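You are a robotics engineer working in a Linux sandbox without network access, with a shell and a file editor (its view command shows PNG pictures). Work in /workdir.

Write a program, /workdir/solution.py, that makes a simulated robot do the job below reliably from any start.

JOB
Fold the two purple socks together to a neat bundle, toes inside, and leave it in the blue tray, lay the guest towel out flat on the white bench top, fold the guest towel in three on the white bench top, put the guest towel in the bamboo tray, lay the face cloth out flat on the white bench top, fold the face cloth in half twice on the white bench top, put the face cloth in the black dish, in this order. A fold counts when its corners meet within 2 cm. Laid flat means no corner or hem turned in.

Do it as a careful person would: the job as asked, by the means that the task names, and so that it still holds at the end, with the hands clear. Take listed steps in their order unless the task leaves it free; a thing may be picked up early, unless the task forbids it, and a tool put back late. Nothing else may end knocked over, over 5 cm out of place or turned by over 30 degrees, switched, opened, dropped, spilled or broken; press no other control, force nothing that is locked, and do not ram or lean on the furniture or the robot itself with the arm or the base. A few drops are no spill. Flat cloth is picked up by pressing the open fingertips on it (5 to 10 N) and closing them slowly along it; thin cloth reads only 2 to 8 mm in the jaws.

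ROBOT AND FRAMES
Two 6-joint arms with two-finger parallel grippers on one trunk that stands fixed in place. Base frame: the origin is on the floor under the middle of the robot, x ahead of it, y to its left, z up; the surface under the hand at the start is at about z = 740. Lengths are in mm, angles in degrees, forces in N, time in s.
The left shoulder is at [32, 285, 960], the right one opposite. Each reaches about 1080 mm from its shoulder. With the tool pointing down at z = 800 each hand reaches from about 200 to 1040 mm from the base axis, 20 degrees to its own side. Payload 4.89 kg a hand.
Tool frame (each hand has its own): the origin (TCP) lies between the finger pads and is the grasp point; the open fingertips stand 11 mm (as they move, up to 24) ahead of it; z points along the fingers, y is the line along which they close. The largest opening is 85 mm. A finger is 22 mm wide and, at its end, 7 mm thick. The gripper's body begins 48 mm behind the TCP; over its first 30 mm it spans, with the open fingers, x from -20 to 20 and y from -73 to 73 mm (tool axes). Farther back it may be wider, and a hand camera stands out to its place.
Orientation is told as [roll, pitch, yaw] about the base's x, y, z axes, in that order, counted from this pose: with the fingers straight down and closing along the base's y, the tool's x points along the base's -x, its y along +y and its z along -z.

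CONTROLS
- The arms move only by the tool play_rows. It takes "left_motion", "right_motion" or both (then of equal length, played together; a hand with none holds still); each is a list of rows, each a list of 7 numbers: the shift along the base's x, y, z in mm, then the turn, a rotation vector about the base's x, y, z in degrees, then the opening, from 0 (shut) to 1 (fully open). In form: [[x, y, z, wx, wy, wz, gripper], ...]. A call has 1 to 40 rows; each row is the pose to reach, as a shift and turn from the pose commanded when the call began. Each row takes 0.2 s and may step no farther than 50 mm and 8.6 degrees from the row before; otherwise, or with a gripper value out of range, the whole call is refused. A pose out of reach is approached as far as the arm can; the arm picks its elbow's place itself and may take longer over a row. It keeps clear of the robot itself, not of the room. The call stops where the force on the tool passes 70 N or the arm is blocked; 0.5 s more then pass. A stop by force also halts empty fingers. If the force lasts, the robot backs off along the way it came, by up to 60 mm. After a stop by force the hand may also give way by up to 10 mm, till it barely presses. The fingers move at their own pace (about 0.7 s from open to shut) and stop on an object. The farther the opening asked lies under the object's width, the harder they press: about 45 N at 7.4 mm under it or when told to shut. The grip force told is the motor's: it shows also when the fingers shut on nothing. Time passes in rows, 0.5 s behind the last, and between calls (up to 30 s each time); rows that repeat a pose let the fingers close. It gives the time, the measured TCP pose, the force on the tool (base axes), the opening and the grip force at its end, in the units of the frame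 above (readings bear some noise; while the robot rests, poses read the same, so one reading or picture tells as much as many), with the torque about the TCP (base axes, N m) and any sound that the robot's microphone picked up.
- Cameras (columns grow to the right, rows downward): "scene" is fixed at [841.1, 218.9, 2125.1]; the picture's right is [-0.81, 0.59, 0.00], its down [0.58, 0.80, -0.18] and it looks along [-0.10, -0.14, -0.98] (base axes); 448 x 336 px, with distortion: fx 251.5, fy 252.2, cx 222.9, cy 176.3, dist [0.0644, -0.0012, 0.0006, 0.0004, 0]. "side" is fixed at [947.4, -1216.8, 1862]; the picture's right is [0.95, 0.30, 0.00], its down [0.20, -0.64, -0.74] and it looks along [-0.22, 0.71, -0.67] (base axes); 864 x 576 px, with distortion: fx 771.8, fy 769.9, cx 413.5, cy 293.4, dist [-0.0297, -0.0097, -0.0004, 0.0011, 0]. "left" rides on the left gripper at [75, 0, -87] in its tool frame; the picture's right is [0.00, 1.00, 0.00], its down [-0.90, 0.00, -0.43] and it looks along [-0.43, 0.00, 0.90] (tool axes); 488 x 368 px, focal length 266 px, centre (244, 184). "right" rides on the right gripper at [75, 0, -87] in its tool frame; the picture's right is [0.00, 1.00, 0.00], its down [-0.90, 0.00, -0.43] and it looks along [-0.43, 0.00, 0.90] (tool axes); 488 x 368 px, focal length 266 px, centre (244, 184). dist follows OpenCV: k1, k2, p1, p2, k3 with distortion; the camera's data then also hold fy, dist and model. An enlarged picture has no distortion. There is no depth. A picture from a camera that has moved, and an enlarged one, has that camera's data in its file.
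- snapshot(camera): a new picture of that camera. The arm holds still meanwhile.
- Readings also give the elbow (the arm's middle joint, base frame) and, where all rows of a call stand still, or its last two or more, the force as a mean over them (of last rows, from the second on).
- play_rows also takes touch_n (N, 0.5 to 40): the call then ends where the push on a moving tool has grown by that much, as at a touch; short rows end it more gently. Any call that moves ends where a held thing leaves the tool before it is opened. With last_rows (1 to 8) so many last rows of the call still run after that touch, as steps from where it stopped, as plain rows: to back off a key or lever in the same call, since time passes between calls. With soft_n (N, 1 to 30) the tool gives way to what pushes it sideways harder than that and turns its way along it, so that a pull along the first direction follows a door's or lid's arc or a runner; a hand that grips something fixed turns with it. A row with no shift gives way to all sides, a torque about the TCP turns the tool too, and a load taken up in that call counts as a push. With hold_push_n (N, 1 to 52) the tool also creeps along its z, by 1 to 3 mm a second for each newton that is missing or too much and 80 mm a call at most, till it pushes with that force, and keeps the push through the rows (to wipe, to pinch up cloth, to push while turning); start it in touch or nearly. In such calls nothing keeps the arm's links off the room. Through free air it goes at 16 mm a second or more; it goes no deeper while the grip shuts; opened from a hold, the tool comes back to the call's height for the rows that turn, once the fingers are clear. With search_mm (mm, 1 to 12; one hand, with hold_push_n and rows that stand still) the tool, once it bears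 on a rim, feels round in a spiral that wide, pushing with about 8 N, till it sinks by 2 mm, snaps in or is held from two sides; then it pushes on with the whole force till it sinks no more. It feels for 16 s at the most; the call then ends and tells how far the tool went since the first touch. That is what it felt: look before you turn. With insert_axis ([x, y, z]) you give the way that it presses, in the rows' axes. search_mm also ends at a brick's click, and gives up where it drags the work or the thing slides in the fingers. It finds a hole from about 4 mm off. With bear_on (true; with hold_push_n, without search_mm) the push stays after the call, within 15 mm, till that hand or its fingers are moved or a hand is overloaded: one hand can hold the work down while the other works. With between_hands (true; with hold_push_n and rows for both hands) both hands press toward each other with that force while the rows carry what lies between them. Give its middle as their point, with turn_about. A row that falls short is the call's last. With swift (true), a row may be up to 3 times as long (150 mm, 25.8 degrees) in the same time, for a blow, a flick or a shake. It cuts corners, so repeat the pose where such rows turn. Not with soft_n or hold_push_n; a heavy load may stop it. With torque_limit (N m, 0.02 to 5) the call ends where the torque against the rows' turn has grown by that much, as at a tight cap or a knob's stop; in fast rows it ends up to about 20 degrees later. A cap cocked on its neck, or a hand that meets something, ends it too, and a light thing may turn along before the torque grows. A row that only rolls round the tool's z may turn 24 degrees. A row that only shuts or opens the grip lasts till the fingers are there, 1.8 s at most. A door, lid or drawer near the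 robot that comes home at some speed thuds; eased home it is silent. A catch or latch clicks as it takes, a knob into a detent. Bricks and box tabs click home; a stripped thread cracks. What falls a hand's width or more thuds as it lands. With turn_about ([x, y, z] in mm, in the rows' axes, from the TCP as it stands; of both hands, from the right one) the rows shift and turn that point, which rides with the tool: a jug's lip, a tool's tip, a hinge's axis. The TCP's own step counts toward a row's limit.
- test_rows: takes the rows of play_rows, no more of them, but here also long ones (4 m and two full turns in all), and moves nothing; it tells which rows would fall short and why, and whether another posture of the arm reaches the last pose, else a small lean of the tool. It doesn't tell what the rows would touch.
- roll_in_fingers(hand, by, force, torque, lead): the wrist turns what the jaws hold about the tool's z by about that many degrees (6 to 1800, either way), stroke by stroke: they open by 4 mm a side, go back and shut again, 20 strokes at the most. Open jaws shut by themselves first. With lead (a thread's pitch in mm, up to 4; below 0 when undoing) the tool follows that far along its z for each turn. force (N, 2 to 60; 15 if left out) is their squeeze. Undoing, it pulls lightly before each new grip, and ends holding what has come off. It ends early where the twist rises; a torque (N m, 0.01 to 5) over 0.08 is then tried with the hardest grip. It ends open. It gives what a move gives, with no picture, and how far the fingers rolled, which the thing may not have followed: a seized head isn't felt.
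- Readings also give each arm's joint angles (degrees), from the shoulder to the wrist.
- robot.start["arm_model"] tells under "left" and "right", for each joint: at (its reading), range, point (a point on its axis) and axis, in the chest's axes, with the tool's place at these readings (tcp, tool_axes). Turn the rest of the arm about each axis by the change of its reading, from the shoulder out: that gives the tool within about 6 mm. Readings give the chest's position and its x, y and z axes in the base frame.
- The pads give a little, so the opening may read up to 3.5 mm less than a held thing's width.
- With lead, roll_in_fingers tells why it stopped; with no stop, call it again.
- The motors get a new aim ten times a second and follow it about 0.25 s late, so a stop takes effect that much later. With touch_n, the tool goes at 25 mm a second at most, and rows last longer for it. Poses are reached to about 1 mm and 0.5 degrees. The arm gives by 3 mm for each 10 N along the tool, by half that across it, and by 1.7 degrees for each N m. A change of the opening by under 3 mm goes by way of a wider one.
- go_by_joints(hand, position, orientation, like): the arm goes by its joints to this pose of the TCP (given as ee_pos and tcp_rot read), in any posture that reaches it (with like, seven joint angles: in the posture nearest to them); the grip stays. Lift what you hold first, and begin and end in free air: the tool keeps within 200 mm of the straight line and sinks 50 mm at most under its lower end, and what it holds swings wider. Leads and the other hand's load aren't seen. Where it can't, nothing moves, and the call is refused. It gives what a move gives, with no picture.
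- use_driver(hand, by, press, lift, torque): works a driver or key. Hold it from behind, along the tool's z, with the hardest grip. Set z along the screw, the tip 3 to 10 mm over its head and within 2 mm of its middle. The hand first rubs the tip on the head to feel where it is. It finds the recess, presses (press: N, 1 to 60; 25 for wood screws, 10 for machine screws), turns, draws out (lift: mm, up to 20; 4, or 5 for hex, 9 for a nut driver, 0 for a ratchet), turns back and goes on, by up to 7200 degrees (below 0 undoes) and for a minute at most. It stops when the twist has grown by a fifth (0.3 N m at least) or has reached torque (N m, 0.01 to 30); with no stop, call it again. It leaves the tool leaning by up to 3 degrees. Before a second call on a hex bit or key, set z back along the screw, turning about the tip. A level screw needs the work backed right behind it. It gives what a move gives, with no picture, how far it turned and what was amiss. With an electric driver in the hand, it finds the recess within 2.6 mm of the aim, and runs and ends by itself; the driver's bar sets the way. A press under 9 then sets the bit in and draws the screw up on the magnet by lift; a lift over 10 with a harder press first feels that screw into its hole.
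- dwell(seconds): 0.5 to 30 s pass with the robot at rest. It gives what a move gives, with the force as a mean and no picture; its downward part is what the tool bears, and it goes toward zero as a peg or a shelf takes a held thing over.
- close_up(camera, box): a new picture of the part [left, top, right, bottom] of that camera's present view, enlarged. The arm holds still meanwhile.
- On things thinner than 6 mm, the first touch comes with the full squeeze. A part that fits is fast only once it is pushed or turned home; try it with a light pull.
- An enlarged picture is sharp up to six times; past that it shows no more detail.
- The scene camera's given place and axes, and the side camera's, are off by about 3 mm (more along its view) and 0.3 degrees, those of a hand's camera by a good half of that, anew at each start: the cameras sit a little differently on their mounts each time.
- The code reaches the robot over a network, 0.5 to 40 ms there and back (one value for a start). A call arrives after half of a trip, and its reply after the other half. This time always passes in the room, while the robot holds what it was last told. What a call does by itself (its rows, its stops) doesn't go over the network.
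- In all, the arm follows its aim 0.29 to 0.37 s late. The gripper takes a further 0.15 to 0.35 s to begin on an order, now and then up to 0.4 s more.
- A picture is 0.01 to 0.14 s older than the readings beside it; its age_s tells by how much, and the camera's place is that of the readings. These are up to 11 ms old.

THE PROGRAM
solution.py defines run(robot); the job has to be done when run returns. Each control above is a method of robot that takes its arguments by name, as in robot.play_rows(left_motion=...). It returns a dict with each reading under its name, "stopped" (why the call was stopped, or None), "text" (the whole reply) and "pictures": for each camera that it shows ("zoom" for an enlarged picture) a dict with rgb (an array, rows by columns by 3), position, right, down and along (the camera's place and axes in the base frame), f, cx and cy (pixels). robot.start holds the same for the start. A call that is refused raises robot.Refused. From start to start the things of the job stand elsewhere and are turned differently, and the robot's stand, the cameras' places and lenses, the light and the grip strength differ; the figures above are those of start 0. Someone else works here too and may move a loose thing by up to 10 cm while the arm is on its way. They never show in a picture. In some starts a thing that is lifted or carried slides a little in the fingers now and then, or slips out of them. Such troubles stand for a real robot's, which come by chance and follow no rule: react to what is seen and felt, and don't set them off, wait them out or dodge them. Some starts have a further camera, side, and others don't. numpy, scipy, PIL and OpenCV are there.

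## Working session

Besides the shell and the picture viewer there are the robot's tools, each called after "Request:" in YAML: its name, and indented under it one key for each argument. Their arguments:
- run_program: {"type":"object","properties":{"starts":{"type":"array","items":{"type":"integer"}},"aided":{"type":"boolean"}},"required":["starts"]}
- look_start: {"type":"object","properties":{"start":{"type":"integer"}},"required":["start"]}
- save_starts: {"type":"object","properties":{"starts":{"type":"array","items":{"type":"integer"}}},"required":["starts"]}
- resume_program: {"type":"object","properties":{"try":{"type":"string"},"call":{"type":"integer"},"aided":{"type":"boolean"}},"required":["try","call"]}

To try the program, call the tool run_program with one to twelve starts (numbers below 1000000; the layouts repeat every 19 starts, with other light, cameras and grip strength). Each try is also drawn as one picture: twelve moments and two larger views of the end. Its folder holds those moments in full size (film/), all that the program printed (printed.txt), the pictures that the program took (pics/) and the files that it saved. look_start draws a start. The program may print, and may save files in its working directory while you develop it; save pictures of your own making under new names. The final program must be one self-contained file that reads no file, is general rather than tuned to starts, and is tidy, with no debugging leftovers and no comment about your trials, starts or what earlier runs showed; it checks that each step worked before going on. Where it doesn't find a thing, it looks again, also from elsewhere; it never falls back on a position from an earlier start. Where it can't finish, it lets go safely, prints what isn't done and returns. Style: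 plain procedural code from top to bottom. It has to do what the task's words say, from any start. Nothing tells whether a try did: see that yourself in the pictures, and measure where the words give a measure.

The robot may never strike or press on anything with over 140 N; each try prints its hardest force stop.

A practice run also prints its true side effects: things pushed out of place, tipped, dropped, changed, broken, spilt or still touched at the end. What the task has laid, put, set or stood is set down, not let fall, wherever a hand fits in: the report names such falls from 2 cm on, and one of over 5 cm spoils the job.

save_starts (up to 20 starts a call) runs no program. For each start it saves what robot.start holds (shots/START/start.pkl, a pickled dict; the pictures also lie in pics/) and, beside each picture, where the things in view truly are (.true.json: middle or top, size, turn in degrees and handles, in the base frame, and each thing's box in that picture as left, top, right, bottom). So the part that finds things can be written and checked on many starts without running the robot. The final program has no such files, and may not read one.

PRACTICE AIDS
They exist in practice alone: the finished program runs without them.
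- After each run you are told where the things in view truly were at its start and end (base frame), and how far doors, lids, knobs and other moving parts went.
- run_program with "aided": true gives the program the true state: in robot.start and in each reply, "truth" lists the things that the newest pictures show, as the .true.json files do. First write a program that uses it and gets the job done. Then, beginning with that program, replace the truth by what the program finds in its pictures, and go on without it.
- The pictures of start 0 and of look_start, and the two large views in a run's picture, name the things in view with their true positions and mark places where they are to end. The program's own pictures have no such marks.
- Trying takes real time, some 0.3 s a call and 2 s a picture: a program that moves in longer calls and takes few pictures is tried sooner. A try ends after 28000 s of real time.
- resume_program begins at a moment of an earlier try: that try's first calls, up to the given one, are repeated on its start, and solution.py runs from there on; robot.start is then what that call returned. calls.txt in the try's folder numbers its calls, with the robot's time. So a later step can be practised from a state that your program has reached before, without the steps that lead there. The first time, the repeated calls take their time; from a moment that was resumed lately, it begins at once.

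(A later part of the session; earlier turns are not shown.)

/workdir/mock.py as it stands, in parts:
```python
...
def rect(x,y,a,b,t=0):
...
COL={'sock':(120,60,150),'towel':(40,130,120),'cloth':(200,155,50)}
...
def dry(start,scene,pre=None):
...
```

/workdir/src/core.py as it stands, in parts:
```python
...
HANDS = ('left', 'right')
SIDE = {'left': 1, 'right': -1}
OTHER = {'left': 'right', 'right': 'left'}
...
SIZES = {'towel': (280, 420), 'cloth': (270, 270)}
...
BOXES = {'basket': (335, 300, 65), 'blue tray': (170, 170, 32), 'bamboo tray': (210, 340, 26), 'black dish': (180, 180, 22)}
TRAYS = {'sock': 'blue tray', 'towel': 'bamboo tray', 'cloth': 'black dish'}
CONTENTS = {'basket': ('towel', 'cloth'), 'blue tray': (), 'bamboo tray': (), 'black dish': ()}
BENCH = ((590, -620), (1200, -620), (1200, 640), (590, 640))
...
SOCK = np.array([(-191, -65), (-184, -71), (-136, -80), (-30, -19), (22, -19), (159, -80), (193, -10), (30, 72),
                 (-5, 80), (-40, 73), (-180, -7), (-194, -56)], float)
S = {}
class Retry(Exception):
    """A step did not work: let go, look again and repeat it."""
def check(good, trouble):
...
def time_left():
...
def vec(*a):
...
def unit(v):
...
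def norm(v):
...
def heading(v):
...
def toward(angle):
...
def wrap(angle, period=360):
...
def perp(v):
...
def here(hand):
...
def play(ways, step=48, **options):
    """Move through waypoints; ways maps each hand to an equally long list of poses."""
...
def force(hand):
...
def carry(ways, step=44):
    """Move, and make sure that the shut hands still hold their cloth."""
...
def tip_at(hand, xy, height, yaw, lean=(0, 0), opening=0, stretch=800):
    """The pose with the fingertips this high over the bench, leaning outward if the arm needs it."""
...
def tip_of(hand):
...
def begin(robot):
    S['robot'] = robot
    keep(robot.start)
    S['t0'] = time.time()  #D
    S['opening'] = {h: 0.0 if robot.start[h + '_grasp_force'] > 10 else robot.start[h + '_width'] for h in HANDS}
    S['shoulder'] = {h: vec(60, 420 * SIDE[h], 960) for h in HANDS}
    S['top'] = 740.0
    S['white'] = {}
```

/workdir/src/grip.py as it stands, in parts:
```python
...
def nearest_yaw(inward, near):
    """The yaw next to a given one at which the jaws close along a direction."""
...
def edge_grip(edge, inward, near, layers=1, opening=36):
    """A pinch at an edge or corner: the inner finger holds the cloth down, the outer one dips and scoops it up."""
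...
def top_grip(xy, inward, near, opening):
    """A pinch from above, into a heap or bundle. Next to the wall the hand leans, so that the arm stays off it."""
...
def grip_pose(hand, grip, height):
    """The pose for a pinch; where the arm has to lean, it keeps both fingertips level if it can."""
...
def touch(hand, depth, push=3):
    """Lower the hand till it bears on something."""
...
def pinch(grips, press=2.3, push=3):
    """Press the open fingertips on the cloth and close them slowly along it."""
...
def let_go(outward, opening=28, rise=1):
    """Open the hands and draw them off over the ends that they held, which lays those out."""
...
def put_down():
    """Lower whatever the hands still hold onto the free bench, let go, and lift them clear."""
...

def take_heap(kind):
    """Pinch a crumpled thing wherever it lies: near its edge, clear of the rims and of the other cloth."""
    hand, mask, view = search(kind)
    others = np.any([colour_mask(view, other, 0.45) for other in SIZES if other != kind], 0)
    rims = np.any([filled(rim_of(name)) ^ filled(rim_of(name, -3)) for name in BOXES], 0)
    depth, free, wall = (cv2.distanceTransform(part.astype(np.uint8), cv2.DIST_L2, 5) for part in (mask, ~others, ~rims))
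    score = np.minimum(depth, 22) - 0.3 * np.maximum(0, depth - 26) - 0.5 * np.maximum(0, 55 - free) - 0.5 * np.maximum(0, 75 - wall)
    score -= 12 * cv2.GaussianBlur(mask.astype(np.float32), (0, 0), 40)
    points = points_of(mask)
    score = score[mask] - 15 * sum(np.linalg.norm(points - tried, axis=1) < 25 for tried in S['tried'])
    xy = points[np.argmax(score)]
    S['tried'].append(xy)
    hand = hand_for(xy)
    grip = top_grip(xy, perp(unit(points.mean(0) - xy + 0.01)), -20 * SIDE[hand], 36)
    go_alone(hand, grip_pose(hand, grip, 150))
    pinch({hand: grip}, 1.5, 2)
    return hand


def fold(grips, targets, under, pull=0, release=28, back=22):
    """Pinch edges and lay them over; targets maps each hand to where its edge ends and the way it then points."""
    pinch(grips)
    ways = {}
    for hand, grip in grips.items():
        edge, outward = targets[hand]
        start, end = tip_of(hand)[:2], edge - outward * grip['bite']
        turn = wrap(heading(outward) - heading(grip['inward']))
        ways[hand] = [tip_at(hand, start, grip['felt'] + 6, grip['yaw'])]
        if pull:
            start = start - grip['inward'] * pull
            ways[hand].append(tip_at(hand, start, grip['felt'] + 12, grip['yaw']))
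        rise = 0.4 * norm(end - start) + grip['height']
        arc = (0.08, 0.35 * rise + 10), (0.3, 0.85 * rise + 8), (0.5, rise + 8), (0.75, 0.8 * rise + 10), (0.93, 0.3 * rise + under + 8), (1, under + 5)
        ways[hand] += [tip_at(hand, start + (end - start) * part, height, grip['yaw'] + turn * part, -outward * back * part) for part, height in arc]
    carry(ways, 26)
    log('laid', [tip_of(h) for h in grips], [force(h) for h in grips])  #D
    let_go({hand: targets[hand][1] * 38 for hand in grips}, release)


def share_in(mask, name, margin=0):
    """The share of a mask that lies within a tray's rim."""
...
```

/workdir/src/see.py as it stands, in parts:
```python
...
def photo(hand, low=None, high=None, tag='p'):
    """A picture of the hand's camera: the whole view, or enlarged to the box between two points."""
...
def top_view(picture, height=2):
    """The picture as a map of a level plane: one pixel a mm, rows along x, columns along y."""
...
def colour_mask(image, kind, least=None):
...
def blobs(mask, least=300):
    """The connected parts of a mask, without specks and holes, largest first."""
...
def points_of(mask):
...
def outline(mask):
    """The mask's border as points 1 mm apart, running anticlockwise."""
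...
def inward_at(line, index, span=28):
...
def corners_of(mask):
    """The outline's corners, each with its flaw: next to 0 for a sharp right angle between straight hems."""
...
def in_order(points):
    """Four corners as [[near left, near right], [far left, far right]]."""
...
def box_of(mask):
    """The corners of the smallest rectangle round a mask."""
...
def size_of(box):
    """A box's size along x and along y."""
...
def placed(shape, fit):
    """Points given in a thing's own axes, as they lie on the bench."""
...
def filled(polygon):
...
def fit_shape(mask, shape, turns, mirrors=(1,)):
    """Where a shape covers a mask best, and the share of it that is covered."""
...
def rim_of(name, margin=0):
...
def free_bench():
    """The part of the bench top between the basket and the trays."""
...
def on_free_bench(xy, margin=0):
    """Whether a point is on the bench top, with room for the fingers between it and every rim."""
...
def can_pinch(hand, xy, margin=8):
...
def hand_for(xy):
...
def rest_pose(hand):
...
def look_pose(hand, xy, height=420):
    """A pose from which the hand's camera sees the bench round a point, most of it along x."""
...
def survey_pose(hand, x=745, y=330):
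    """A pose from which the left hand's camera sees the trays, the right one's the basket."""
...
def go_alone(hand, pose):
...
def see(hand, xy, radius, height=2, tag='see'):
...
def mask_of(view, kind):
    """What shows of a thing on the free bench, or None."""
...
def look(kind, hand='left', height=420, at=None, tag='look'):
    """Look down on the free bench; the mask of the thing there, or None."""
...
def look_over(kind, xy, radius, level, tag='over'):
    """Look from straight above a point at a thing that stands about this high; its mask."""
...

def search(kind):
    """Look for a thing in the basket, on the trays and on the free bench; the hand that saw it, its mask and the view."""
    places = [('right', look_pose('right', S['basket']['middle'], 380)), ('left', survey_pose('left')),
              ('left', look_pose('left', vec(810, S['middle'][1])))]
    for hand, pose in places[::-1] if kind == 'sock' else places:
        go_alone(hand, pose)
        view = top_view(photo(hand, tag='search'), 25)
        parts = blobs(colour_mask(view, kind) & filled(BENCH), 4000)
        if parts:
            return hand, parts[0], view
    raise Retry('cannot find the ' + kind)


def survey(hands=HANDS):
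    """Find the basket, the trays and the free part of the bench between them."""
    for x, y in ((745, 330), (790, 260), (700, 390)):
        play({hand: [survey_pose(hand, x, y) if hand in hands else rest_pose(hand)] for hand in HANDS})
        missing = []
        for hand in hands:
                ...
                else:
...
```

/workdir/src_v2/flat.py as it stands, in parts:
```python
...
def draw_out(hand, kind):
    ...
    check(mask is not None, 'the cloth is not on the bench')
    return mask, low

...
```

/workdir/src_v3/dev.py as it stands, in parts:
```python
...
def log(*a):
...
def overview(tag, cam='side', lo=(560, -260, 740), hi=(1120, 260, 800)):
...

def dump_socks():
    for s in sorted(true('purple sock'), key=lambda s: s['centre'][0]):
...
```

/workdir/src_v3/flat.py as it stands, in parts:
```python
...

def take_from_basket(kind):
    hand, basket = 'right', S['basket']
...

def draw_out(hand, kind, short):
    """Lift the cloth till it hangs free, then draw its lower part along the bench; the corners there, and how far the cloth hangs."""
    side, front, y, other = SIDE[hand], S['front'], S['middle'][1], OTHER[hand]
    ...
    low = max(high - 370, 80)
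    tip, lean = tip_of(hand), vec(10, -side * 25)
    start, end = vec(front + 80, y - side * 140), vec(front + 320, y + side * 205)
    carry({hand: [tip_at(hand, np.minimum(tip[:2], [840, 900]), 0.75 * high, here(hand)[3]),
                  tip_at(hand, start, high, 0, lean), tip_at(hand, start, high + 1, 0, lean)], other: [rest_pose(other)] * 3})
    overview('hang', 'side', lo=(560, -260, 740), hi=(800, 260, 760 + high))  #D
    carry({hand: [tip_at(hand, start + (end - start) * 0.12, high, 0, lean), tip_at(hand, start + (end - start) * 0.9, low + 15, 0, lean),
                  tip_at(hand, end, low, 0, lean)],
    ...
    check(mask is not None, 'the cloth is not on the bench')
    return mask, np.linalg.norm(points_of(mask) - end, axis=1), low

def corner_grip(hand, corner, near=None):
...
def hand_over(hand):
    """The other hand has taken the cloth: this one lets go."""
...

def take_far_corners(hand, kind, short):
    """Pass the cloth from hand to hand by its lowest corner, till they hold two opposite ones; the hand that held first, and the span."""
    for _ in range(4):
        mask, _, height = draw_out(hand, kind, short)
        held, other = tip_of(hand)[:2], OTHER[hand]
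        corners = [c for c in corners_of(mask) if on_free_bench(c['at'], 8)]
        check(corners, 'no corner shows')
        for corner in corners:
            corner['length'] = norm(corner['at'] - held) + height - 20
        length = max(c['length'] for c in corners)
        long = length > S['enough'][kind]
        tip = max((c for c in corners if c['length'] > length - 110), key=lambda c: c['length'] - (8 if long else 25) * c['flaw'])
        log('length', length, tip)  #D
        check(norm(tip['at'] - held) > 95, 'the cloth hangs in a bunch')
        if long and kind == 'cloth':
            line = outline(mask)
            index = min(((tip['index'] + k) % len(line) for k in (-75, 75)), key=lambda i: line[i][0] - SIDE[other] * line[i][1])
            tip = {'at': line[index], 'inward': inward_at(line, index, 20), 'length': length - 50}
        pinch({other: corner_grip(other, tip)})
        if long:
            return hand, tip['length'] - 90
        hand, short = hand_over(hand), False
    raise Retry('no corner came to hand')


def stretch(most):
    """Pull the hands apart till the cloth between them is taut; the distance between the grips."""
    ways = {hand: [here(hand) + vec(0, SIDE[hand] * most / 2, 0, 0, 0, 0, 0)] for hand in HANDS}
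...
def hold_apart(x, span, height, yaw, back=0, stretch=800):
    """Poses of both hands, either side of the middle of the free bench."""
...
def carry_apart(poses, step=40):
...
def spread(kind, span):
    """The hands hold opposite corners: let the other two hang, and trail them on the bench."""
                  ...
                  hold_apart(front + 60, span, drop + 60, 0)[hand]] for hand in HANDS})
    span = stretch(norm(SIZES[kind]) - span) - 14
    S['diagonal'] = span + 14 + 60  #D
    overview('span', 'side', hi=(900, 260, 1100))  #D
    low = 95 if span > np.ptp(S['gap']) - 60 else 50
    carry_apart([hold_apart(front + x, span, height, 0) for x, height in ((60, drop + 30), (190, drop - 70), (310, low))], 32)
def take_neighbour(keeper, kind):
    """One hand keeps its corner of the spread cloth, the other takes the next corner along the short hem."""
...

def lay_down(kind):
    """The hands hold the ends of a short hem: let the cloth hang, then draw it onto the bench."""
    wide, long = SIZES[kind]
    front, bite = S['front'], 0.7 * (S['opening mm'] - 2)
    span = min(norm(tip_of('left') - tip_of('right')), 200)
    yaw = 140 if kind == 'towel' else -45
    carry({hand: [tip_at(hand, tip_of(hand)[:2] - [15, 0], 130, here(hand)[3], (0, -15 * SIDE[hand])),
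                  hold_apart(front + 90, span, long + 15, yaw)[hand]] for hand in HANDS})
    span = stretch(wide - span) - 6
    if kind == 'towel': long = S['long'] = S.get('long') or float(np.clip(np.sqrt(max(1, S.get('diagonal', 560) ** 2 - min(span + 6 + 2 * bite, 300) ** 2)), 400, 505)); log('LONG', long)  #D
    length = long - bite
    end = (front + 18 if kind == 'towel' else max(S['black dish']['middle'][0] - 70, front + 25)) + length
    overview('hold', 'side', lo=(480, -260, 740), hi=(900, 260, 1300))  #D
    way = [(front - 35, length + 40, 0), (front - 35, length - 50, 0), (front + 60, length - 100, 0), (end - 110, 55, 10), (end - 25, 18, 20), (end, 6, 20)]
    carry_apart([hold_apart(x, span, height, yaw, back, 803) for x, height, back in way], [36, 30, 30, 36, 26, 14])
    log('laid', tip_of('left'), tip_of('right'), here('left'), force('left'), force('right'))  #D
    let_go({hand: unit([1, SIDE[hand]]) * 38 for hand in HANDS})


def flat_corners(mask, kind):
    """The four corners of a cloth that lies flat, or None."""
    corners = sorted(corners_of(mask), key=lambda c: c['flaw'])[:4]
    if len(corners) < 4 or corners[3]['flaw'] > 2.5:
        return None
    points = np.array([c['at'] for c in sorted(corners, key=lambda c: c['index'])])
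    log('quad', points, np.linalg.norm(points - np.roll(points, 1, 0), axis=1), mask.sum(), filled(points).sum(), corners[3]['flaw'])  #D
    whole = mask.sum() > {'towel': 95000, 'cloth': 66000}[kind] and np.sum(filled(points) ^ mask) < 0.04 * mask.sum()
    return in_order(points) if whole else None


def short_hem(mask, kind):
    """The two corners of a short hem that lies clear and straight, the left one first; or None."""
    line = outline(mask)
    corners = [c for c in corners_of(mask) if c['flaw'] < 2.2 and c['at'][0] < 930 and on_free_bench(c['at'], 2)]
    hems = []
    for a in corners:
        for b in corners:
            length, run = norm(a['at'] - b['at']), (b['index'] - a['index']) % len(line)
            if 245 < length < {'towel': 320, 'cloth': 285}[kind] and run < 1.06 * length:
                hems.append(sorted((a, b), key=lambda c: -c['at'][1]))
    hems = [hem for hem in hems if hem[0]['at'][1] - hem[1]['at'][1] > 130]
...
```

```bash
cd /workdir; python - <<'E'
def sub(f,a,b,n=1):
    s=open(f).read(); assert s.count(a)>=1,(f,a); open(f,'w').write(s.replace(a,b) if n==0 else s.replace(a,b,n))
sub('src/core.py',"'blue tray': (), 'bamboo tray': (), 'black dish': ()}","'blue tray': ('sock',), 'bamboo tray': ('towel',), 'black dish': ('cloth',)}")
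sub('src/core.py',"    S['white'] = {}\n","    S['white'], S['tried'] = {}, []\n")
s=open('src/see.py').read(); a=s.index('def search('); b=s.index('def survey(hands')
open('src/see.py','w').write(s[:a]+'''def strayed(mask):
    """Whether a good part of a thing lies off the free bench."""
    return np.mean(free_bench()[mask]) < 0.7


def search(kind):
    """Look for a thing in the basket, on the trays and last on the free bench; its mask."""
    for hand, pose, anywhere in (('right', look_pose('right', S['basket']['middle'], 380), False), ('left', survey_pose('left'), False),
                                 ('left', look_pose('left', vec(810, S['middle'][1])), True)):
        go_alone(hand, pose)
        S['view'] = top_view(photo(hand, tag='search'), 25)
        for part in blobs(colour_mask(S['view'], kind) & filled(BENCH), 4000):
            if anywhere or strayed(part):
                return part
    raise Retry('cannot find the ' + kind)


'''+s[b:])
s=open('src/grip.py').read(); a=s.index('def take_heap('); b=s.index('def fold(')
open('src/grip.py','w').write(s[:a]+'''def times_tried(points):
    return sum(np.linalg.norm(points - tried, axis=-1) < 25 for tried in S['tried'][-4:])


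def take_heap(kind, mask, hand=None):
    """Pinch a crumpled thing near its edge, clear of the rims and of the other cloth; the hand that holds it."""
    others = np.any([colour_mask(S['view'], other, 0.45) for other in SIZES if other != kind], 0)
    rims = np.any([filled(rim_of(name)) ^ filled(rim_of(name, -3)) for name in BOXES], 0)
    depth, free, wall = (cv2.distanceTransform(part.astype(np.uint8), cv2.DIST_L2, 5) for part in (mask, ~others, ~rims))
    score = np.minimum(depth, 22) - 0.3 * np.maximum(0, depth - 26) - 0.5 * np.maximum(0, 55 - free) - 0.5 * np.maximum(0, 75 - wall)
    score -= 12 * cv2.GaussianBlur(mask.astype(np.float32), (0, 0), 40)
    points = points_of(mask)
    xy = points[np.argmax(score[mask] - 15 * times_tried(points) - 0.1 * np.maximum(0, points[:, 0] - 950))]
    S['tried'].append(xy)
    hand = hand or hand_for(xy)
    grip = top_grip(xy, perp(unit(points.mean(0) - xy + 0.01)), -20 * SIDE[hand], 36)
    go_alone(hand, grip_pose(hand, grip, 150))
    pinch({hand: grip}, 1.5, 2)
    return hand


def lift(hand, height):
    """A pose above the hand's place, drawn in from the wall and the cabinet."""
    return tip_at(hand, np.minimum(tip_of(hand)[:2], [840, 380]), height, here(hand)[3])


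'''+s[b:])
E
cat > src/socks.py <<'E'
# ---------------------------------------------------------------- the socks

def find_sock(mask, other=None):
    if other:
        mask = mask * np.where(filled(placed(SOCK, other)), 0.3, 1)
    return fit_shape(mask, SOCK, np.arange(0, 360, 4), (1, -1))


def beyond(sock):
    """How far each place of the map is from a flat sock."""
    return cv2.distanceTransform((~filled(placed(SOCK, sock))).astype(np.uint8), cv2.DIST_L2, 5)


def way_of(fit, direction):
    return placed(direction, fit) - fit['middle']


def sock_grips(sock):
    """Pinches at the inner edge of both ends of a flat sock."""
    ends = sorted((((-150, -77), (0, 1)), ((157, -78), unit([0.3, 1]))), key=lambda end: -placed(end[0], sock)[1])
    return {hand: dict(edge_grip(placed(end, sock), way_of(sock, way), -90 * SIDE[hand]), end=end, way=way)
            for hand, (end, way) in zip(HANDS, ends)}


def effort(sock):
    """How awkward a sock is to lift: next to 0 if the hands stand upright and clear of the rims."""
    return max(norm(grip_pose(hand, grip, 0)[4:6] - grip['inward'] * grip['tilt']) + 30 * (not on_free_bench(grip['at']))
               for hand, grip in sock_grips(sock).items())


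def stack_socks(upper, lower):
    """Lift one sock by its ends, stand its heel on the other one's and tip it over."""
    grips = sock_grips(upper)
    pinch(grips)
    across, back = way_of(lower, [0, 1]), way_of(upper, [0, 1])
    flipped = upper['mirror'] != lower['mirror']
    ways = {}
    for hand, grip in grips.items():
        inward = way_of(lower, grip['way'])
        yaw = grip['yaw'] + wrap(heading(-inward if flipped else inward) - heading(grip['inward']))
        depth = 158 - grip['bite']
        heel = placed(grip['end'], lower) + inward * (grip['bite'] - 2) + across * (depth + S['flip'] * flipped)
        first = tip_of(hand)[:2]
        ways[hand] = [tip_at(hand, first + back * 0.5 * depth, 0.8 * depth, grip['yaw']),
                      tip_at(hand, first + back * 0.6 * depth, depth + 45, grip['yaw']),
                      tip_at(hand, heel + across * 10, depth + 45, yaw)]
        ways[hand] += [tip_at(hand, heel - across * depth * np.sin(angle), 8 + depth * np.cos(angle) - 14 * np.sin(2 * angle), yaw,
                              across * S['sback'] * np.sin(angle)) for angle in np.radians([0, 15, 35, 60, 88])]
    carry(ways, [36, 36, 36, 16, 16, 24, 24, 24])
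    let_go({hand: -across * 38 for hand in HANDS}, 34)


def straighten_sock(mask, part):
    """Take a crumpled sock by an end and trail it along the clearer side of the bench."""
    middle = points_of(part).mean(0)
    corners = [c for c in corners_of(mask) if can_pinch(hand_for(c['at']), c['at'])
               and np.linalg.norm(outline(part) - c['at'], axis=1).min() < 8]
    if corners:
        corner = max(corners, key=lambda c: norm(c['at'] - middle) - 40 * times_tried(c['at']))
        S['tried'].append(corner['at'])
        hand = hand_for(corner['at'])
        pinch({hand: edge_grip(corner['at'], corner['inward'], -60 * SIDE[hand])})
    else:
        hand = take_heap('sock', part)
    rest = points_of(mask & ~part)
    x = S['front'] + (310 if len(rest) > 5000 and rest[:, 0].mean() < S['front'] + 210 else 110)
    yaw, y, side = nearest_yaw([0, 1], here(hand)[3]), S['middle'][1], SIDE[hand]
    path = ((-170, 390), (-150, 350), (110, 70), (165, 10))
    carry({hand: [lift(hand, 390)] + [tip_at(hand, vec(x, y + side * along), height, yaw) for along, height in path]}, [44, 30, 20, 32, 24])
    let_go({hand: vec(0, side * 30)}, 36, 14)


def pair_socks():
    """Get the socks flat, one on the other; their mask and how they lie."""
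    while time_left():
        mask = look('sock', tag='socks')
        check(mask is not None, 'the socks are not on the bench')
        first = find_sock(mask)
        second = find_sock(mask, first)
        outside = beyond(first)
        log('socks', first, second, mask.sum(), outside[mask].max())  #D
        if first['share'] > 0.9 and outside[mask].max() < 36:
            return mask, first
        if min(first['share'], second['share']) > 0.85 and np.mean(outside[filled(placed(SOCK, second))] > 0) > 0.85:
            upper, lower = sorted((first, second), key=lambda sock: max(effort(sock), 2) - sock['middle'][0] / 1000)
            stack_socks(upper, lower)
        else:
            loose = blobs(mask & (outside > 6), 1500) if first['share'] > 0.9 else []
            straighten_sock(mask, (loose or blobs(mask))[0])
    raise Retry('the socks do not lie on each other')


def fold_socks_at(mask, crease, direction, landing, under):
    """Fold over what lies beyond a crease in one direction, so that it points in another; the mask after that."""
    for _ in range(4):
        points = points_of(mask) - crease
        run = points[np.abs(points @ perp(direction)) < 16] @ direction
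        check(len(run), 'the socks have moved')
        flap = np.percentile(run, 99)
        if flap < 45:
            return mask
        edge = crease + direction * flap
        hand = hand_for(edge)
        grip = edge_grip(edge, -direction, 0, 2)
        check(on_free_bench(grip['at']), 'the socks lie against a rim')
        log('fold', hand, edge, flap)  #D
        fold({hand: grip}, {hand: (crease + landing * (flap - 0.6 * under), landing)}, under, release=40)
        mask = look('sock', hand, 320, vec(crease[0], S['middle'][1]), 'sfold')
        check(mask is not None, 'the socks are not on the bench')
    raise Retry('the socks do not stay folded')


def bundle_socks():
    """Fold the toes onto the heels, then the legs over them; the bundle's mask and the way it runs."""
    mask, pair = pair_socks()
    foot, leg, along = way_of(pair, [-0.868, -0.497]), way_of(pair, [0.905, -0.425]), way_of(pair, [1, 0])
    heel = placed([-5, 41], pair)
    mask = fold_socks_at(mask, heel + foot * 74, foot, along, 16)
    return fold_socks_at(mask, heel + leg * 68, leg, -along, 28), along


def check_bundle(mask):
    log('bundle', size_of(box_of(mask)), mask.sum())  #D
    check(size_of(box_of(mask)).max() < 185 and mask.sum() < 23000, 'the bundle has come apart')


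def stow_socks(mask, along):
    """Carry the bundle by its middle into the blue tray; where it slips or lands amiss, take it up again."""
    for _ in range(4):
        check_bundle(mask)
        survey(['left'])
        middle, tray = points_of(mask).mean(0), S['blue tray']
        grip = dict(top_grip(middle, perp(along), -80, S['wide']), height=40)
        goal, yaw, lean = tray['middle'] - [0, 8], tray['turn'] - 90, (0, 22)
        try:
            go_alone('left', grip_pose('left', grip, 150))
            pinch({'left': grip}, press=4, push=6)
            carry({'left': [tip_at('left', middle, 125, grip['yaw'], grip['lean']), tip_at('left', goal, 125, yaw, lean),
                            tip_at('left', goal, 45, yaw, lean)]}, [30, 36, 20])
            touch('left', 40, 2)
            log('in tray', tip_of('left'), force('left'))  #D
            let_go({'left': np.zeros(2)}, 80)
            mask = look_over('sock', tray['middle'], vec(130, 130), 25, 'tray')
        except Retry as trouble:
            log('RETRY', trouble)  #D
            put_down()
            mask = look_over('sock', points_of(search('sock')).mean(0), vec(150, 150), 20)
        log('share', share_in(mask, 'blue tray') * 100)  #D
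        if share_in(mask, 'blue tray') > 0.93:
            return check_bundle(mask)
    raise Retry('the socks are not in the blue tray')


def gather_socks():
    """Bring any sock that has left the free bench back onto it."""
    for _ in range(3):
        mask = search('sock')
        if not strayed(mask):
            return
        hand = take_heap('sock', mask)
        carry({hand: [lift(hand, 300)]})
        put_down()


E
python - <<'E'
def sub(f,a,b,n=1):
    s=open(f).read(); assert s.count(a)>=1,(f,a); open(f,'w').write(s.replace(a,b) if n==0 else s.replace(a,b,n))
f='/workdir/src/flat.py'
s=open(f).read(); a=s.index('def take_from_basket'); b=s.index('def draw_out')
open(f,'w').write(s[:a]+s[b:])
sub(f,"""    tip, lean = tip_of(hand), vec(10, -side * 25)
    start, end = vec(front + 80, y - side * 140), vec(front + 320, y + side * 205)
    carry({hand: [tip_at(hand, np.minimum(tip[:2], [840, 900]), 0.75 * high, here(hand)[3]),
                  tip_at(hand, start, high, 0, lean), tip_at(hand, start, high + 1, 0, lean)], other: [rest_pose(other)] * 3})
    overview('hang', 'side', lo=(560, -260, 740), hi=(800, 260, 760 + high))  #D
""","""    lean = vec(10, -side * 25)
    start, end = vec(front + 80, y - side * 140), vec(front + 320, y + side * 205)
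    carry({hand: [lift(hand, 0.75 * high), tip_at(hand, start, high, 0, lean), tip_at(hand, start, high + 1, 0, lean)],
           other: [rest_pose(other)] * 3})
""")
sub(f,'''along the bench; the corners there, and how far the cloth hangs."""''','''along the bench; that part's mask and the hand's height."""''')
sub(f,"    return mask, np.linalg.norm(points_of(mask) - end, axis=1), low","    return mask, low")
s=open(f).read(); a=s.index('def take_far_corners'); b=s.index('def stretch(')
open(f,'w').write(s[:a]+'''def take_far_corners(hand, kind, short):
    """Pass the cloth from hand to hand by its lowest corner, till they hold two opposite ones; the hand that held first, and the span."""
    for passes in range(5):
        mask, height = draw_out(hand, kind, short)
        held, other = tip_of(hand)[:2], OTHER[hand]
        corners = [c for c in corners_of(mask) if can_pinch(other, c['at']) and norm(c['at'] - held) > 95]
        check(corners, 'no corner shows')
        for corner in corners:
            corner['length'] = norm(corner['at'] - held) + height - 20
        length = max(c['length'] for c in corners)
        long = length > norm(SIZES[kind]) - {'towel': 32, 'cloth': 52}[kind] - 25 * max(0, passes - 2)
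        tip = max((c for c in corners if c['length'] > length - (45 if long else 110)), key=lambda c: c['length'] - (8 if long else 25) * c['flaw'])
        log('length', length, tip)  #D
        length = min(tip['length'], norm(SIZES[kind]))
        if long and kind == 'cloth':
            # Held off its corner, a square hangs with one of the two free corners below the other.
            line = outline(mask)
            index = min(((tip['index'] + k) % len(line) for k in (-75, 75)), key=lambda i: line[i][0] - SIDE[other] * line[i][1])
            tip, length = {'at': line[index], 'inward': inward_at(line, index, 20)}, length - 45
        pinch({other: corner_grip(other, tip)})
        if long:
            return hand, length - 72
        hand, short = hand_over(hand), False
    raise Retry('no corner came to hand')


'''+s[b:])
sub(f,"""    span = stretch(norm(SIZES[kind]) - span) - 14
    S['diagonal'] = span + 14 + 60  #D
    overview('span', 'side', hi=(900, 260, 1100))  #D
""","""    log('spread', span, force('left'), force('right'))  #D
""")
s=open(f).read(); a=s.index('def lay_down(')
open(f,'w').write(s[:a]+'''def lay_down(kind):
    """The hands hold the ends of a short hem: let the cloth hang, then draw it onto the bench."""
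    wide, long = SIZES[kind]
    front, length = S['front'], long - 24
    span = min(norm(tip_of('left') - tip_of('right')), 200)
    yaw = 140 if kind == 'towel' else -45
    carry({hand: [tip_at(hand, tip_of(hand)[:2] - [15, 0], 130, here(hand)[3], (0, -15 * SIDE[hand])),
                  hold_apart(front + 90, span, long + 15, yaw)[hand]] for hand in HANDS})
    span = stretch(wide - span) - 6
    end = front + length + (32 if kind == 'towel' else 58)
    way = [(front - 35, length + 40, 0), (front - 35, length - 50, 0), (front + 60, length - 100, 0), (end - 110, 55, 10), (end - 25, 18, 20), (end, 6, 20)]
    carry_apart([hold_apart(x, span, height, yaw, back, 803) for x, height, back in way], [36, 30, 30, 36, 26, 14])
    log('laid', tip_of('left'), tip_of('right'), here('left'), force('left'), force('right'))  #D
    let_go({hand: unit([1, SIDE[hand]]) * 38 for hand in HANDS})


def flat_corners(mask, kind):
    """The four corners of a cloth that lies flat, square and clear on the free bench, or None."""
    corners = sorted(corners_of(mask), key=lambda c: c['flaw'])[:4]
    if len(corners) < 4 or corners[3]['flaw'] > 2:
        return None
    ring = np.array([c['at'] for c in sorted(corners, key=lambda c: c['index'])])
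    box = in_order(ring)
    wide, long = SIZES[kind]
    log('quad', box, np.linalg.norm(ring - np.roll(ring, 1, 0), axis=1), 100 * mask.sum() / wide / long, 100 * np.sum(filled(ring) ^ mask) / mask.sum(), corners[3]['flaw'])  #D
    whole = mask.sum() > 0.96 * wide * long and np.sum(filled(ring) ^ mask) < 0.05 * mask.sum()
    sides = min(map(norm, box[1] - box[0])) > long - 13 and min(map(norm, box[:, 1] - box[:, 0])) > wide - 13
    square = abs(heading(np.mean(box[1] - box[0], 0))) < 10 and box[0, :, 0].max() < S['front'] + 125
    return box if whole and sides and square and all(on_free_bench(corner) for corner in ring) else None


def short_hems(mask, kind):
    """The short hems that lie straight, each as its two corners with the left one first; the clearest hem first."""
    line, wide = outline(mask), SIZES[kind][0]
    corners = [c for c in corners_of(mask) if c['flaw'] < 2.2]
    hems = []
    for a in corners:
        for b in corners:
            length, run = norm(a['at'] - b['at']), (b['index'] - a['index']) % len(line)
            if wide - 30 < length < wide + 20 and run < 1.06 * length:
                hems.append(sorted((a, b), key=lambda c: -c['at'][1]))
    return sorted(hems, key=lambda hem: sum(c['flaw'] + c['at'][0] / 300 for c in hem) + (hem[1]['at'][1] - hem[0]['at'][1]) / 60)


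def take_hem(hems, kind):
    """Pinch both corners of a hem so that they will not be twisted when it is held taut; whether one was at hand."""
    for hem in hems:
        if hem[0]['at'][1] - hem[1]['at'][1] > 130 and all(can_pinch(hand, c['at'], 2) for hand, c in zip(HANDS, hem)):
            log('HEM', hem)  #D
            grips = {}
            for hand, corner, other in zip(HANDS, hem, hem[::-1]):
                near = -90 * SIDE[hand] + wrap(heading(other['at'] - corner['at']) + 90 * SIDE[hand])
                grips[hand] = corner_grip(hand, corner, near + (180 * SIDE[hand] if kind == 'towel' else 0))
            pinch(grips)
            return True
    return False


def drag_hem(hems):
    """Draw a hem by one corner to the middle of the free bench; whether one was at hand."""
    for hem in hems:
        for hand, corner in zip(HANDS, hem):
            goal = vec(np.clip(corner['at'][0], S['front'] + 50, 860), S['middle'][1] + SIDE[hand] * 150)
            pull = goal - corner['at']
            if can_pinch(hand, corner['at'], 2) and pull[1] * SIDE[hand] > 20 and unit(pull) @ corner['inward'] < 0.2:
                log('DRAG', hand, corner, goal)  #D
                grip = corner_grip(hand, corner)
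                pinch({hand: grip})
                start = tip_of(hand)[:2]
                carry({hand: [tip_at(hand, start + pull * part, height, grip['yaw']) for part, height in ((0, 10), (0.5, 16), (1, 7))]}, 20)
                let_go({hand: -corner['inward'] * 38})
                return True
    return False


def take_corner(mask, kind):
    """Pinch the clearest corner, else a fold; the hand that holds it."""
    corners = [c for c in corners_of(mask) if can_pinch(hand_for(c['at']), c['at']) and c['at'][0] < 935]
    if not corners:
        return take_heap(kind, mask)
    corner = min(corners, key=lambda c: c['flaw'] + 3 * times_tried(c['at']))
    S['tried'].append(corner['at'])
    log('corner', corner)  #D
    hand = hand_for(corner['at'])
    pinch({hand: corner_grip(hand, corner)})
    return hand


def put_back(mask):
    """Return the face cloth to the basket, if it has come out with the towel."""
    hand = take_heap('cloth', mask, 'right')
    spot = np.minimum(S['basket']['middle'], 860)
    carry({hand: [lift(hand, 380), tip_at(hand, spot, 380, 0), tip_at(hand, spot, 50, 0)]})
    let_go({hand: np.zeros(2)}, 60)


def lay_flat(kind):
    """Open a cloth out and lay it on the free bench, as often as it takes; its corners."""
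    hem_passes = 0
    while time_left():
        mask = look(kind)
        stray = mask_of(S['view'], 'cloth') if kind == 'towel' else None
        if stray is not None:
            put_back(stray)
            continue
        hems = []
        if mask is not None:
            corners = flat_corners(mask, kind)
            if corners is not None:
                log('FLAT')  #D
                return corners
            if hem_passes < 4 and mask.sum() > 0.56 * np.prod(SIZES[kind]):
                hems = short_hems(mask, kind)
        hem_passes += 1
        if take_hem(hems, kind):
            lay_down(kind)
        elif not drag_hem(hems):
            hem_passes = 0
            hand = take_heap(kind, search(kind)) if mask is None else take_corner(mask, kind)
            keeper, span = take_far_corners(hand, kind, mask is None)
            spread(kind, span)
            take_neighbour(keeper, kind)
            lay_down(kind)
    raise Retry('it does not lie flat')


''')
E
cat > src/folds.py <<'E'
# ---------------------------------------------------------------- folding and stowing

def fold_hem(ends, marks, under, pull=0):
    """Both hands take a hem next to its ends, the left one first, and lay these on the marks."""
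    along, onto = unit(ends[1] - ends[0]), unit(marks[1] - marks[0])
    sign = np.sign(perp(along) @ np.mean(marks - ends, 0))
    half = norm(ends[1] - ends[0]) / 2 - 20
    grips = {hand: edge_grip(ends.mean(0) - SIDE[hand] * half * along, sign * perp(along), -90 * SIDE[hand]) for hand in HANDS}
    targets = {hand: (marks.mean(0) - SIDE[hand] * (half - 1) * onto - sign * perp(along) * pull, sign * perp(onto)) for hand in HANDS}
    fold(grips, targets, under, pull)


def measure(kind, middle, size, level, tag):
    """Look at a folded cloth and make sure that no layer stands out from its due size; its mask."""
    mask = look_over(kind, middle, vec(size) / 2 + 35, level, tag)
    found = size_of(box_of(mask))
    log('BOX', tag, box_of(mask), found, found - size, 100 * mask.sum() / np.prod(found))  #D
    if S['lax']: return mask  #D
    check(np.all(np.abs(found - size) < 20) and mask.sum() > 0.85 * np.prod(found), 'the corners do not meet')
    return mask


def fold_in_three(corners):
    """Lay the near third on the middle one, then the far third on both; the stack's corners."""
    near, far = corners
    length, along = size_of(corners)[0], unit(np.mean(far - near, 0))
    pull = max(0, far[:, 0].max() - 950)
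    fold_hem(near, near + (far - near) * (2 / 3 - 5 / length), 3, pull)
    near, far = box_of(measure('towel', far.mean(0) - along * (pull + 140), (281, 282), 6, 'fold1'))
    fold_hem(far, near - along, 8)
    return box_of(measure('towel', near.mean(0) + along * 70, (141, 284), 10, 'fold2'))


def fold_in_four(corners):
    """Lay the far half on the near one, then the left half on the right one; the stack's corners."""
    near, far = corners
    along = unit(np.mean(far - near, 0))
    fold_hem(far, near - along * 2, 3)
    box = box_of(measure('cloth', near.mean(0) + along * 67, (135, 272), 6, 'fold1'))
    left, right = box[0] * (1 - S['share']) + box[1] * S['share']
    inward = unit(right - left)
    fold({'left': edge_grip(left, inward, 0, 2)}, {'left': (right + inward * S['over'], inward)}, 22, release=45, back=30)
    mask = measure('cloth', right - inward * 68, (139, 139), 12, 'fold2')
    photo('left', vec(box[0, 1] - 45, 740), vec(box[0, 1] + 45, 760), 'corner')  #D
    return box_of(mask)


def trail_towel(grip, tray, along):
    """The way on which the towel is lifted by its end, hung over the tray's near end and laid along it."""
    length = SIZES['towel'][0] + 8 - grip['bite']
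    tip, yaw, lean = tip_of('left')[:2], nearest_yaw(along, 0), (0, 24)
    goal = tray + along * (length - grip['bite']) / 2
    entry = goal - along * (length + 40)
    over = tip + grip['inward'] * 0.6 * length
    return [(tip + grip['inward'] * 0.35 * length, 0.75 * length, grip['yaw']), (over, length + 50, grip['yaw']),
            (entry + unit(over - entry) * 40, length + 50, yaw, lean), (entry, length + 45, yaw, lean), (entry, length + 22, yaw, lean),
            (goal - along * 0.25 * length, 0.25 * length + 14, yaw, lean), (goal, 24, yaw, lean)], [30, 30, 30, 10, 10, 24, 24]


def trail_cloth(grip, tray, along):
    """The way on which the face cloth is raised by its spine and drawn over the rim into the dish."""
    goal, yaw = tray + along * 60, nearest_yaw(along, 0)
    return [(tip_of('left')[:2], 25, grip['yaw']), (goal - along * 250, 70, yaw), (goal - along * 55, 70, yaw),
            (goal - along * 15, 36, yaw), (goal, 22, yaw)], 28


def stow(kind, box):
    """Take a folded stack by its left end and lay it in its tray."""
    name = TRAYS[kind]
    survey(['left'])
    left, right = box.mean(0)
    grip = edge_grip(left, unit(right - left), 0, *{'towel': (3, 46), 'cloth': (4, 40)}[kind])
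    pinch({'left': grip})
    middle, along = S[name]['middle'], toward(S[name]['turn'] + 90)
    way, step = (trail_towel if kind == 'towel' else trail_cloth)(grip, middle, along)
    carry({'left': [tip_at('left', *point) for point in way]}, step)
    log('in tray', tip_of('left'), force('left'))  #D
    let_go({'left': along * 5}, 55, 25)
    mask = measure(kind, middle, size_of(box), 15, 'tray')
    log('share', share_in(mask, name) * 100, share_in(mask, name, -6) * 100, box_of(mask).mean(1) - middle, S[name])  #D
    if S['lax']: return  #D
    check(share_in(mask, name) > 0.95, 'it is not in the ' + name)


E
cat > src/main.py <<'E'
# ---------------------------------------------------------------- the job

def do_socks(again):
    if again:
        gather_socks()
    stow_socks(*bundle_socks())


def do_towel(again):
    stow('towel', fold_in_three(lay_flat('towel')))


def do_cloth(again):
    stow('cloth', fold_in_four(lay_flat('cloth')))


def finish(step):
    """Repeat a step of the job till it has worked; else what stood in its way."""
    trouble = None
    for _ in range(12):
        try:
            if trouble or 'gap' not in S:
                survey()
            return step(trouble is not None)
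        except (Retry, S['robot'].Refused) as error:
            trouble = str(error)
            log('RETRY', trouble)  #D
            put_down()
        if not time_left():
            break
    return trouble


def run(robot):
    begin(robot)
    variant()  #D
    steps = [('the socks bundled in the blue tray', do_socks), ('the guest towel folded in the bamboo tray', do_towel),
             ('the face cloth folded in the black dish', do_cloth)]
    for done, (name, step) in enumerate(steps):
        trouble = finish(step)
        log('STEP', name, trouble)  #D
        if trouble:
            print('Not done:', ', '.join(name for name, _ in steps[done:]), '-', trouble)
            return
    play({hand: [rest_pose(hand)] for hand in HANDS})
    print('Done.')
E
python - <<'E'
s=open('/workdir/src/dev.py').read()
s=s[:s.index('def dump_socks')]
s=s[s.index('def log'):]
open('/workdir/src/dev.py','w').write('\n'+s)
E
cat > src/var.py <<'E'

def variant():
    global TIME_LIMIT
    TIME_LIMIT = 800
    r = np.random.default_rng(int(S['robot'].start['pictures']['left']['rgb'].astype(np.int64).sum()))
    v = {'flip': r.choice([0, 12]), 'sback': r.choice([0, 22]), 'wide': r.choice([60, 75]), 'share': 0.5, 'over': r.choice([6, 13]), 'lax': 1}
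    S.update(v); log(v)
E
cat > build.py <<'E'
import sys
t=''.join(open(f'/workdir/src/{n}.py').read() for n in sys.argv[1:])
compile(t,'s','exec');open('/workdir/solution.py','w').write(t)
E
python build.py core see grip socks flat folds main dev var; python -m pyflakes solution.py; sed -n '/^def spread/,/^def lay_down/p' src/flat.py; cat d4.py
```

```text
def spread(kind, span):
    """The hands hold opposite corners: let the other two hang, and trail them on the bench."""
    front, drop = S['front'], 0.8 * SIZES[kind][0]
    carry({hand: [tip_at(hand, tip_of(hand)[:2], max(tip_of(hand)[2] - S['top'], 150), here(hand)[3], here(hand)[4:6]),
                  hold_apart(front + 60, span, drop + 60, 0)[hand]] for hand in HANDS})
    log('spread', span, force('left'), force('right'))  #D
    low = 95 if span > np.ptp(S['gap']) - 60 else 50
    carry_apart([hold_apart(front + x, span, height, 0) for x, height in ((60, drop + 30), (190, drop - 70), (310, low))], 32)


def take_neighbour(keeper, kind):
    """One hand keeps its corner of the spread cloth, the other takes the next corner along the short hem."""
    hand = OTHER[keeper]
    held = tip_of(keeper)
    spot = vec(held[0] - 20, S['middle'][1] + SIDE[hand] * 130)
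    carry({hand: [tip_at(hand, spot, 90, 0), tip_at(hand, spot, 25, 0)]})
    let_go({hand: np.zeros(2)}, 50)
    guess = vec(held[0] - 150, held[1] + SIDE[hand] * 170)
    play({hand: [look_pose(hand, guess + [0, SIDE[hand] * 30], 300)]})
    mask = mask_of(see(hand, guess, 190, 3, 'apex'), kind)
    check(mask is not None, 'the cloth is not on the bench')
    corners = [c for c in corners_of(mask) if 110 < norm(c['at'] - held[:2]) < SIZES[kind][0] + 5 and c['at'][0] < held[0] - 50]
    log('apex', held, corners)  #D
    check(corners, 'the next corner does not show')
    corner = min(corners, key=lambda c: c['at'][0] + 8 * c['flaw'])
    pinch({hand: corner_grip(hand, corner, -90 * SIDE[hand])})


def lay_down(kind):
from mock import *
import sys,inspect
def local(fn):
    f=[f for f in inspect.stack() if f.function==fn]
    return f[0].frame.f_locals if f else None
def make():
    n={'sock':0}
    def scene(g,w):
        P=g['placed'];o=[(rect(780,-420,150,100),25,COL['towel']),(rect(880,-350,60,160),25,COL['cloth'])]
        A={'middle':np.array([670,0.]),'turn':100,'mirror':1};B={'middle':np.array([900,-20.]),'turn':80,'mirror':1}
        if 'drop_socks' in w:
            n['sock']+=1
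            return o+([(P(g['SOCK'],A),2,COL['sock']),(P(g['SOCK'],B),2,COL['sock'])] if n['sock']<3 else [])
        t=g['tip_of']
        if 'lay_flat' in w and 'take_from_basket' not in w:
            f=local('lay_flat');kind=f['kind'];a=f['attempt'];W,L=g['SIZES'][kind];c=COL[kind]
            if 'draw_out' in w:
                d=local('draw_out');h=d['hand'];p=t(h)[:2];u=np.array([-.58,-.81*g['SIDE'][h]]);v=np.array([-u[1],u[0]]);d=(180 if d['short'] else np.hypot(W,L)-40-(t(h)[2]-740)+20)
                return o+[(np.array([p,p+u*(d-80)+v*80,p+u*d,p+u*(d-80)-v*80]),3,c)]
            if 'take_neighbour' in w:
                h=[h for h in('left','right') if g['holds'](h)][0];p=t(h)[:2];s=g['SIDE'][h]
                return o+[(np.array([p,p+[-150,-s*140],p+[0,-s*300]]),3,c)]
            x0=600 if kind=='towel' else 640
            if a==0:
                r=rect(x0+L/2,10,L,W);return o+[(np.vstack([r[0],r[1]-[60,0],r[1]+[0,60],r[2:]]),2,c)]
            return o+[(rect(x0+L/2,10,L,W),2,c)]
        if 'stack_box' in w:
            f=local('stack_box');k=f['kind']
            return o+[({('towel','fold1'):rect(783,10,335,300),('towel','fold2'):rect(700,10,168,300),('cloth','fold1'):rect(708,10,135,270),('cloth','fold2'):rect(708,-57,135,135)}[k,f['tag']],4,COL[k])]
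        if 'stow' in w: return o+[(rect(940,435,168,300),8,COL['towel']),(rect(708,313,135,135),8,COL['cloth'])]
        return o
    return scene
for s in map(int,sys.argv[2:]):
    print('start',s);dry(s,make());t=open('/tmp/dry/log.txt').read();print(t[:int(sys.argv[1])]+''.join(l+'\n' for l in t.split('\n') if any(k in l for k in('RETRY','FLAT','END','BOX tray'))))
python3.13: No module named pyflakes
```

```bash
cd /workdir; python - <<'E'
def sub(f,a,b,n=1):
    s=open(f).read(); assert s.count(a)>=1,(f,a); open(f,'w').write(s.replace(a,b) if n==0 else s.replace(a,b,n))
f='src/flat.py'
sub(f,"    hem_passes = 0\n    while","    while")
sub(f,"hem_passes","S['hem passes']",0)
sub(f,"                log('FLAT')  #D\n","                log('FLAT')  #D\n                S['hem passes'] = 0\n")
sub('src/core.py',"S['white'], S['tried'] = {}, []","S['white'], S['tried'], S['hem passes'] = {}, [], 0")
E
cat > d6.py <<'E'
from mock import *
import sys,inspect
def local(fn):
    f=[f for f in inspect.stack() if f.function==fn]
    return f[0].frame.f_locals if f else None
def make(mode):
    n={}
    def count(k):n[k]=n.get(k,0)+1;return n[k]
    def scene(g,w):
        P=g['placed'];o=[(rect(780,-420,150,100),25,COL['towel']),(rect(880,-350,60,160),25,COL['cloth'])];SK=COL['sock']
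        A={'middle':np.array([670,0.]),'turn':100,'mirror':1};B={'middle':np.array([900,-20.]),'turn':80,'mirror':1}
        if mode&1:A={'middle':np.array([700,0.]),'turn':-75,'mirror':1};B={'middle':np.array([900,-20.]),'turn':-105,'mirror':-1}
        if 'survey' in w:return o
        if 'gather_socks' in w:
            return o+([(rect(716,440,100,200),20,SK)] if count('g')<3 else [(rect(716,40,100,200),20,SK)])
        if 'pair_socks' in w:
            k=(count('s')+1)//2-(mode&2)//2
            if k==0:return o+[(P(g['SOCK'],A),2,SK),(rect(860,40,90,170,30),2,SK)]
            return o+([(P(g['SOCK'],A),2,SK),(P(g['SOCK'],B),2,SK)] if k==1 else [(P(g['SOCK'],B if mode&1 else A),2,SK)])
        if 'fold_socks_at' in w:
            f=local('fold_socks_at');b=local('bundle_socks');pr=b['pair']
            return o+[(P([(-80,20),(-30,-19),(22,-19),(159,-80),(193,-10),(30,72),(-40,73)] if f['under']<20 else [(-70,20),(-30,-30),(50,-30),(60,50),(-40,73)],pr),5,SK)]
        if 'stow_socks' in w:
            if mode&2 and count('t')==1:return o+[(rect(716,440,120,120),20,SK)]
            if mode&2 and n['t']==2:return o+[(rect(716,440,120,260),20,SK)]
            return o+[(rect(716,530,120,120),20,SK)]
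        t=g['tip_of']
        if 'lay_flat' in w and 'search' not in w:
            f=local('lay_flat');kind=f['kind'];W,L=g['SIZES'][kind];c=COL[kind]
            if 'draw_out' in w:
                d=local('draw_out');h=d['hand'];p=t(h)[:2];u=np.array([-.58,-.81*g['SIDE'][h]]);v=np.array([-u[1],u[0]]);d=(180 if d['short'] else np.hypot(W,L)-(t(h)[2]-740)+20)
                return o+[(np.array([p,p+u*(d-80)+v*80,p+u*d,p+u*(d-80)-v*80]),3,c)]
            if 'take_neighbour' in w:
                h=[h for h in('left','right') if g['holds'](h)][0];p=t(h)[:2];s=g['SIDE'][h]
                return o+[(np.array([p,p+[-150,-s*140],p+[0,-s*300]]),3,c)]
            if local('look') and 'see' not in w:count(kind)
            a=n[kind]-(mode&2)//2*(kind=='towel')
            x0=612 if kind=='towel' else 640
            if a==0:return o+[(rect(800,60,150,100),5,COL['cloth'])]
            if a==1:return o
            if a==2 and mode&2:return o+[(rect(800,60,150,100,20),5,c)]
            if a==2 or a==3 and mode&2:return o+[(rect(x0+L/2+20,50,L,W,-14),2,c)]
            if a==3 or a==4 and mode&2:
                r=rect(x0+L/2,10,L,W);return o+[(np.vstack([r[0],r[1]-[60,0],r[1]+[0,60],r[2:]]),2,c)]
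            return o+[(rect(x0+L/2,10,L,W),2,c)]
        if 'measure' in w:
            f=local('measure');k=f['kind']
            return o+[({('towel','fold1'):rect(810,10,280,280),('towel','fold2'):rect(740,10,140,280),('cloth','fold1'):rect(708,10,135,270),('cloth','fold2'):rect(708,-57,135,135),
                ('towel','tray'):rect(940,435,140,280),('cloth','tray'):rect(708,313,135,135)}[k,f['tag']],8,COL[k])]
        return o
    return scene
for m in map(int,sys.argv[2:]):
    print('mode',m);dry(m,make(m));t=open('/tmp/dry/log.txt').read();print(t[:int(sys.argv[1])]+''.join(l[:200]+'\n' for l in t.split('\n') if any(k in l for k in('RETRY','FLAT','STEP','BOX','DRAG','HEM','share'))))
E
python build.py core see grip socks flat folds main dev var; timeout 550 python d6.py 0 0
```

```text
mode 0
Done.
sim s 492 calls 233
0s/0: {flip: 12, sback: 0, wide: 60, share: 0.5, over: 13, lax: 1}
2s/1: blue tray {middle: [716.0, 531.0], turn: 3.2, mirror: 1, share: 1.0}
2s/1: bamboo tray {middle: [940.0, 435.0], turn: -2.5, mirror: 1, share: 1.0}
2s/1: black dish {middle: [708.0, 313.0], turn: 0.0, mirror: 1, share: 1.0}
2s/1: basket {middle: [800.0, -370.0], turn: 3.2, mirror: 1, share: 1.0}
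5s/4: socks {middle: [900.0, -21.0], turn: 80.0, mirror: 1, share: 1.0} {middle: [670.0, 0.0], turn: 100.0, mirror: 1, share: 1.0} 69189 251.8
22s/8: socks {middle: [670.0, -1.0], turn: 100.0, mirror: 1, share: 1.0} {middle: [670.0, 2.0], turn: 100.0, mirror: 1, share: 1.0} 34662 2.8
54s/12: blue tray {middle: [716.0, 531.0], turn: 3.2, mirror: 1, share: 1.0}
54s/12: bamboo tray {middle: [940.0, 435.0], turn: -2.5, mirror: 1, share: 1.0}
54s/12: black dish {middle: [708.0, 313.0], turn: 0.0, mirror: 1, share: 1.0}
72s/14: share 100.0
72s/14: STEP the socks bundled in the blue tray None
234s/36: HEM [{at: [612.0, 149.9], inward: [0.7, -0.7], flaw: 0.0, index: 1087}, {at: [611.2, -130.0], inward: [0.7, 0.7], flaw: 0.0, index: 2}]
262s/40: FLAT
278s/43: BOX fold1 [[[704.7, 73.0], [704.7, -131.0]], [[952.0, 73.0], [952.0, -131.0]]] [247.3, 204.0] [-33.7, -78.0] 85.5
293s/45: BOX fold2 [[[671.9, 16.0], [671.9, -130.0]], [[811.0, 16.0], [811.0, -130.0]]] [139.1, 146.0] [-1.9, -138.0] 83.1
296s/45: blue tray {middle: [716.0, 531.0], turn: 3.2, mirror: 1, share: 1.0}
296s/45: bamboo tray {middle: [940.0, 435.0], turn: -2.5, mirror: 1, share: 1.0}
296s/46: black dish {middle: [708.0, 313.0], turn: 0.0, mirror: 1, share: 1.0}
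318s/48: BOX tray [[[870.0, 547.0], [870.0, 327.0]], [[1007.0, 547.0], [1007.0, 327.0]]] [137.0, 220.0] [-2.1, 74.0] 100.8
318s/48: share 100.0 100.0 [[-70.0, 2.0], [67.0, 2.0]] {middle: [940.0, 435.0], turn: -2.5, mirror: 1, share: 1.0}
318s/48: STEP the guest towel folded in the bamboo tray None
396s/57: HEM [{at: [691.1, 192.1], inward: [0.6, -0.8], flaw: 1.3, index: 813}, {at: [631.0, -48.4], inward: [0.9, 0.5], flaw: 0.0, index: 1}]
419s/60: HEM [{at: [640.0, 145.0], inward: [0.7, -0.7], flaw: 0.0, index: 772}, {at: [640.0, -125.0], inward: [0.7, 0.7], flaw: 0.0, index: 0}]
441s/64: FLAT
456s/66: BOX fold1 [[[640.0, 146.0], [640.0, -126.0]], [[776.0, 146.0], [776.0, -126.0]]] [136.0, 272.0] [1.0, -0.0] 101.1
471s/67: BOX fold2 [[[641.0, 10.0], [641.0, -124.0]], [[775.0, 10.0], [775.0, -124.0]]] [134.0, 134.0] [-5.0, -5.0] 101.2
474s/67: blue tray {middle: [716.0, 531.0], turn: 3.2, mirror: 1, share: 1.0}
474s/68: bamboo tray {middle: [940.0, 435.0], turn: -2.5, mirror: 1, share: 1.0}
474s/68: black dish {middle: [708.0, 313.0], turn: 0.0, mirror: 1, share: 1.0}
489s/69: BOX tray [[[641.0, 380.0], [641.0, 246.0]], [[775.0, 380.0], [775.0, 246.0]]] [134.0, 134.0] [0.0, 0.0] 101.5
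489s/69: share 100.0 100.0 [[-67.0, 0.0], [67.0, 0.0]] {middle: [708.0, 313.0], turn: 0.0, mirror: 1, share: 1.0}
489s/69: STEP the face cloth folded in the black dish None
```

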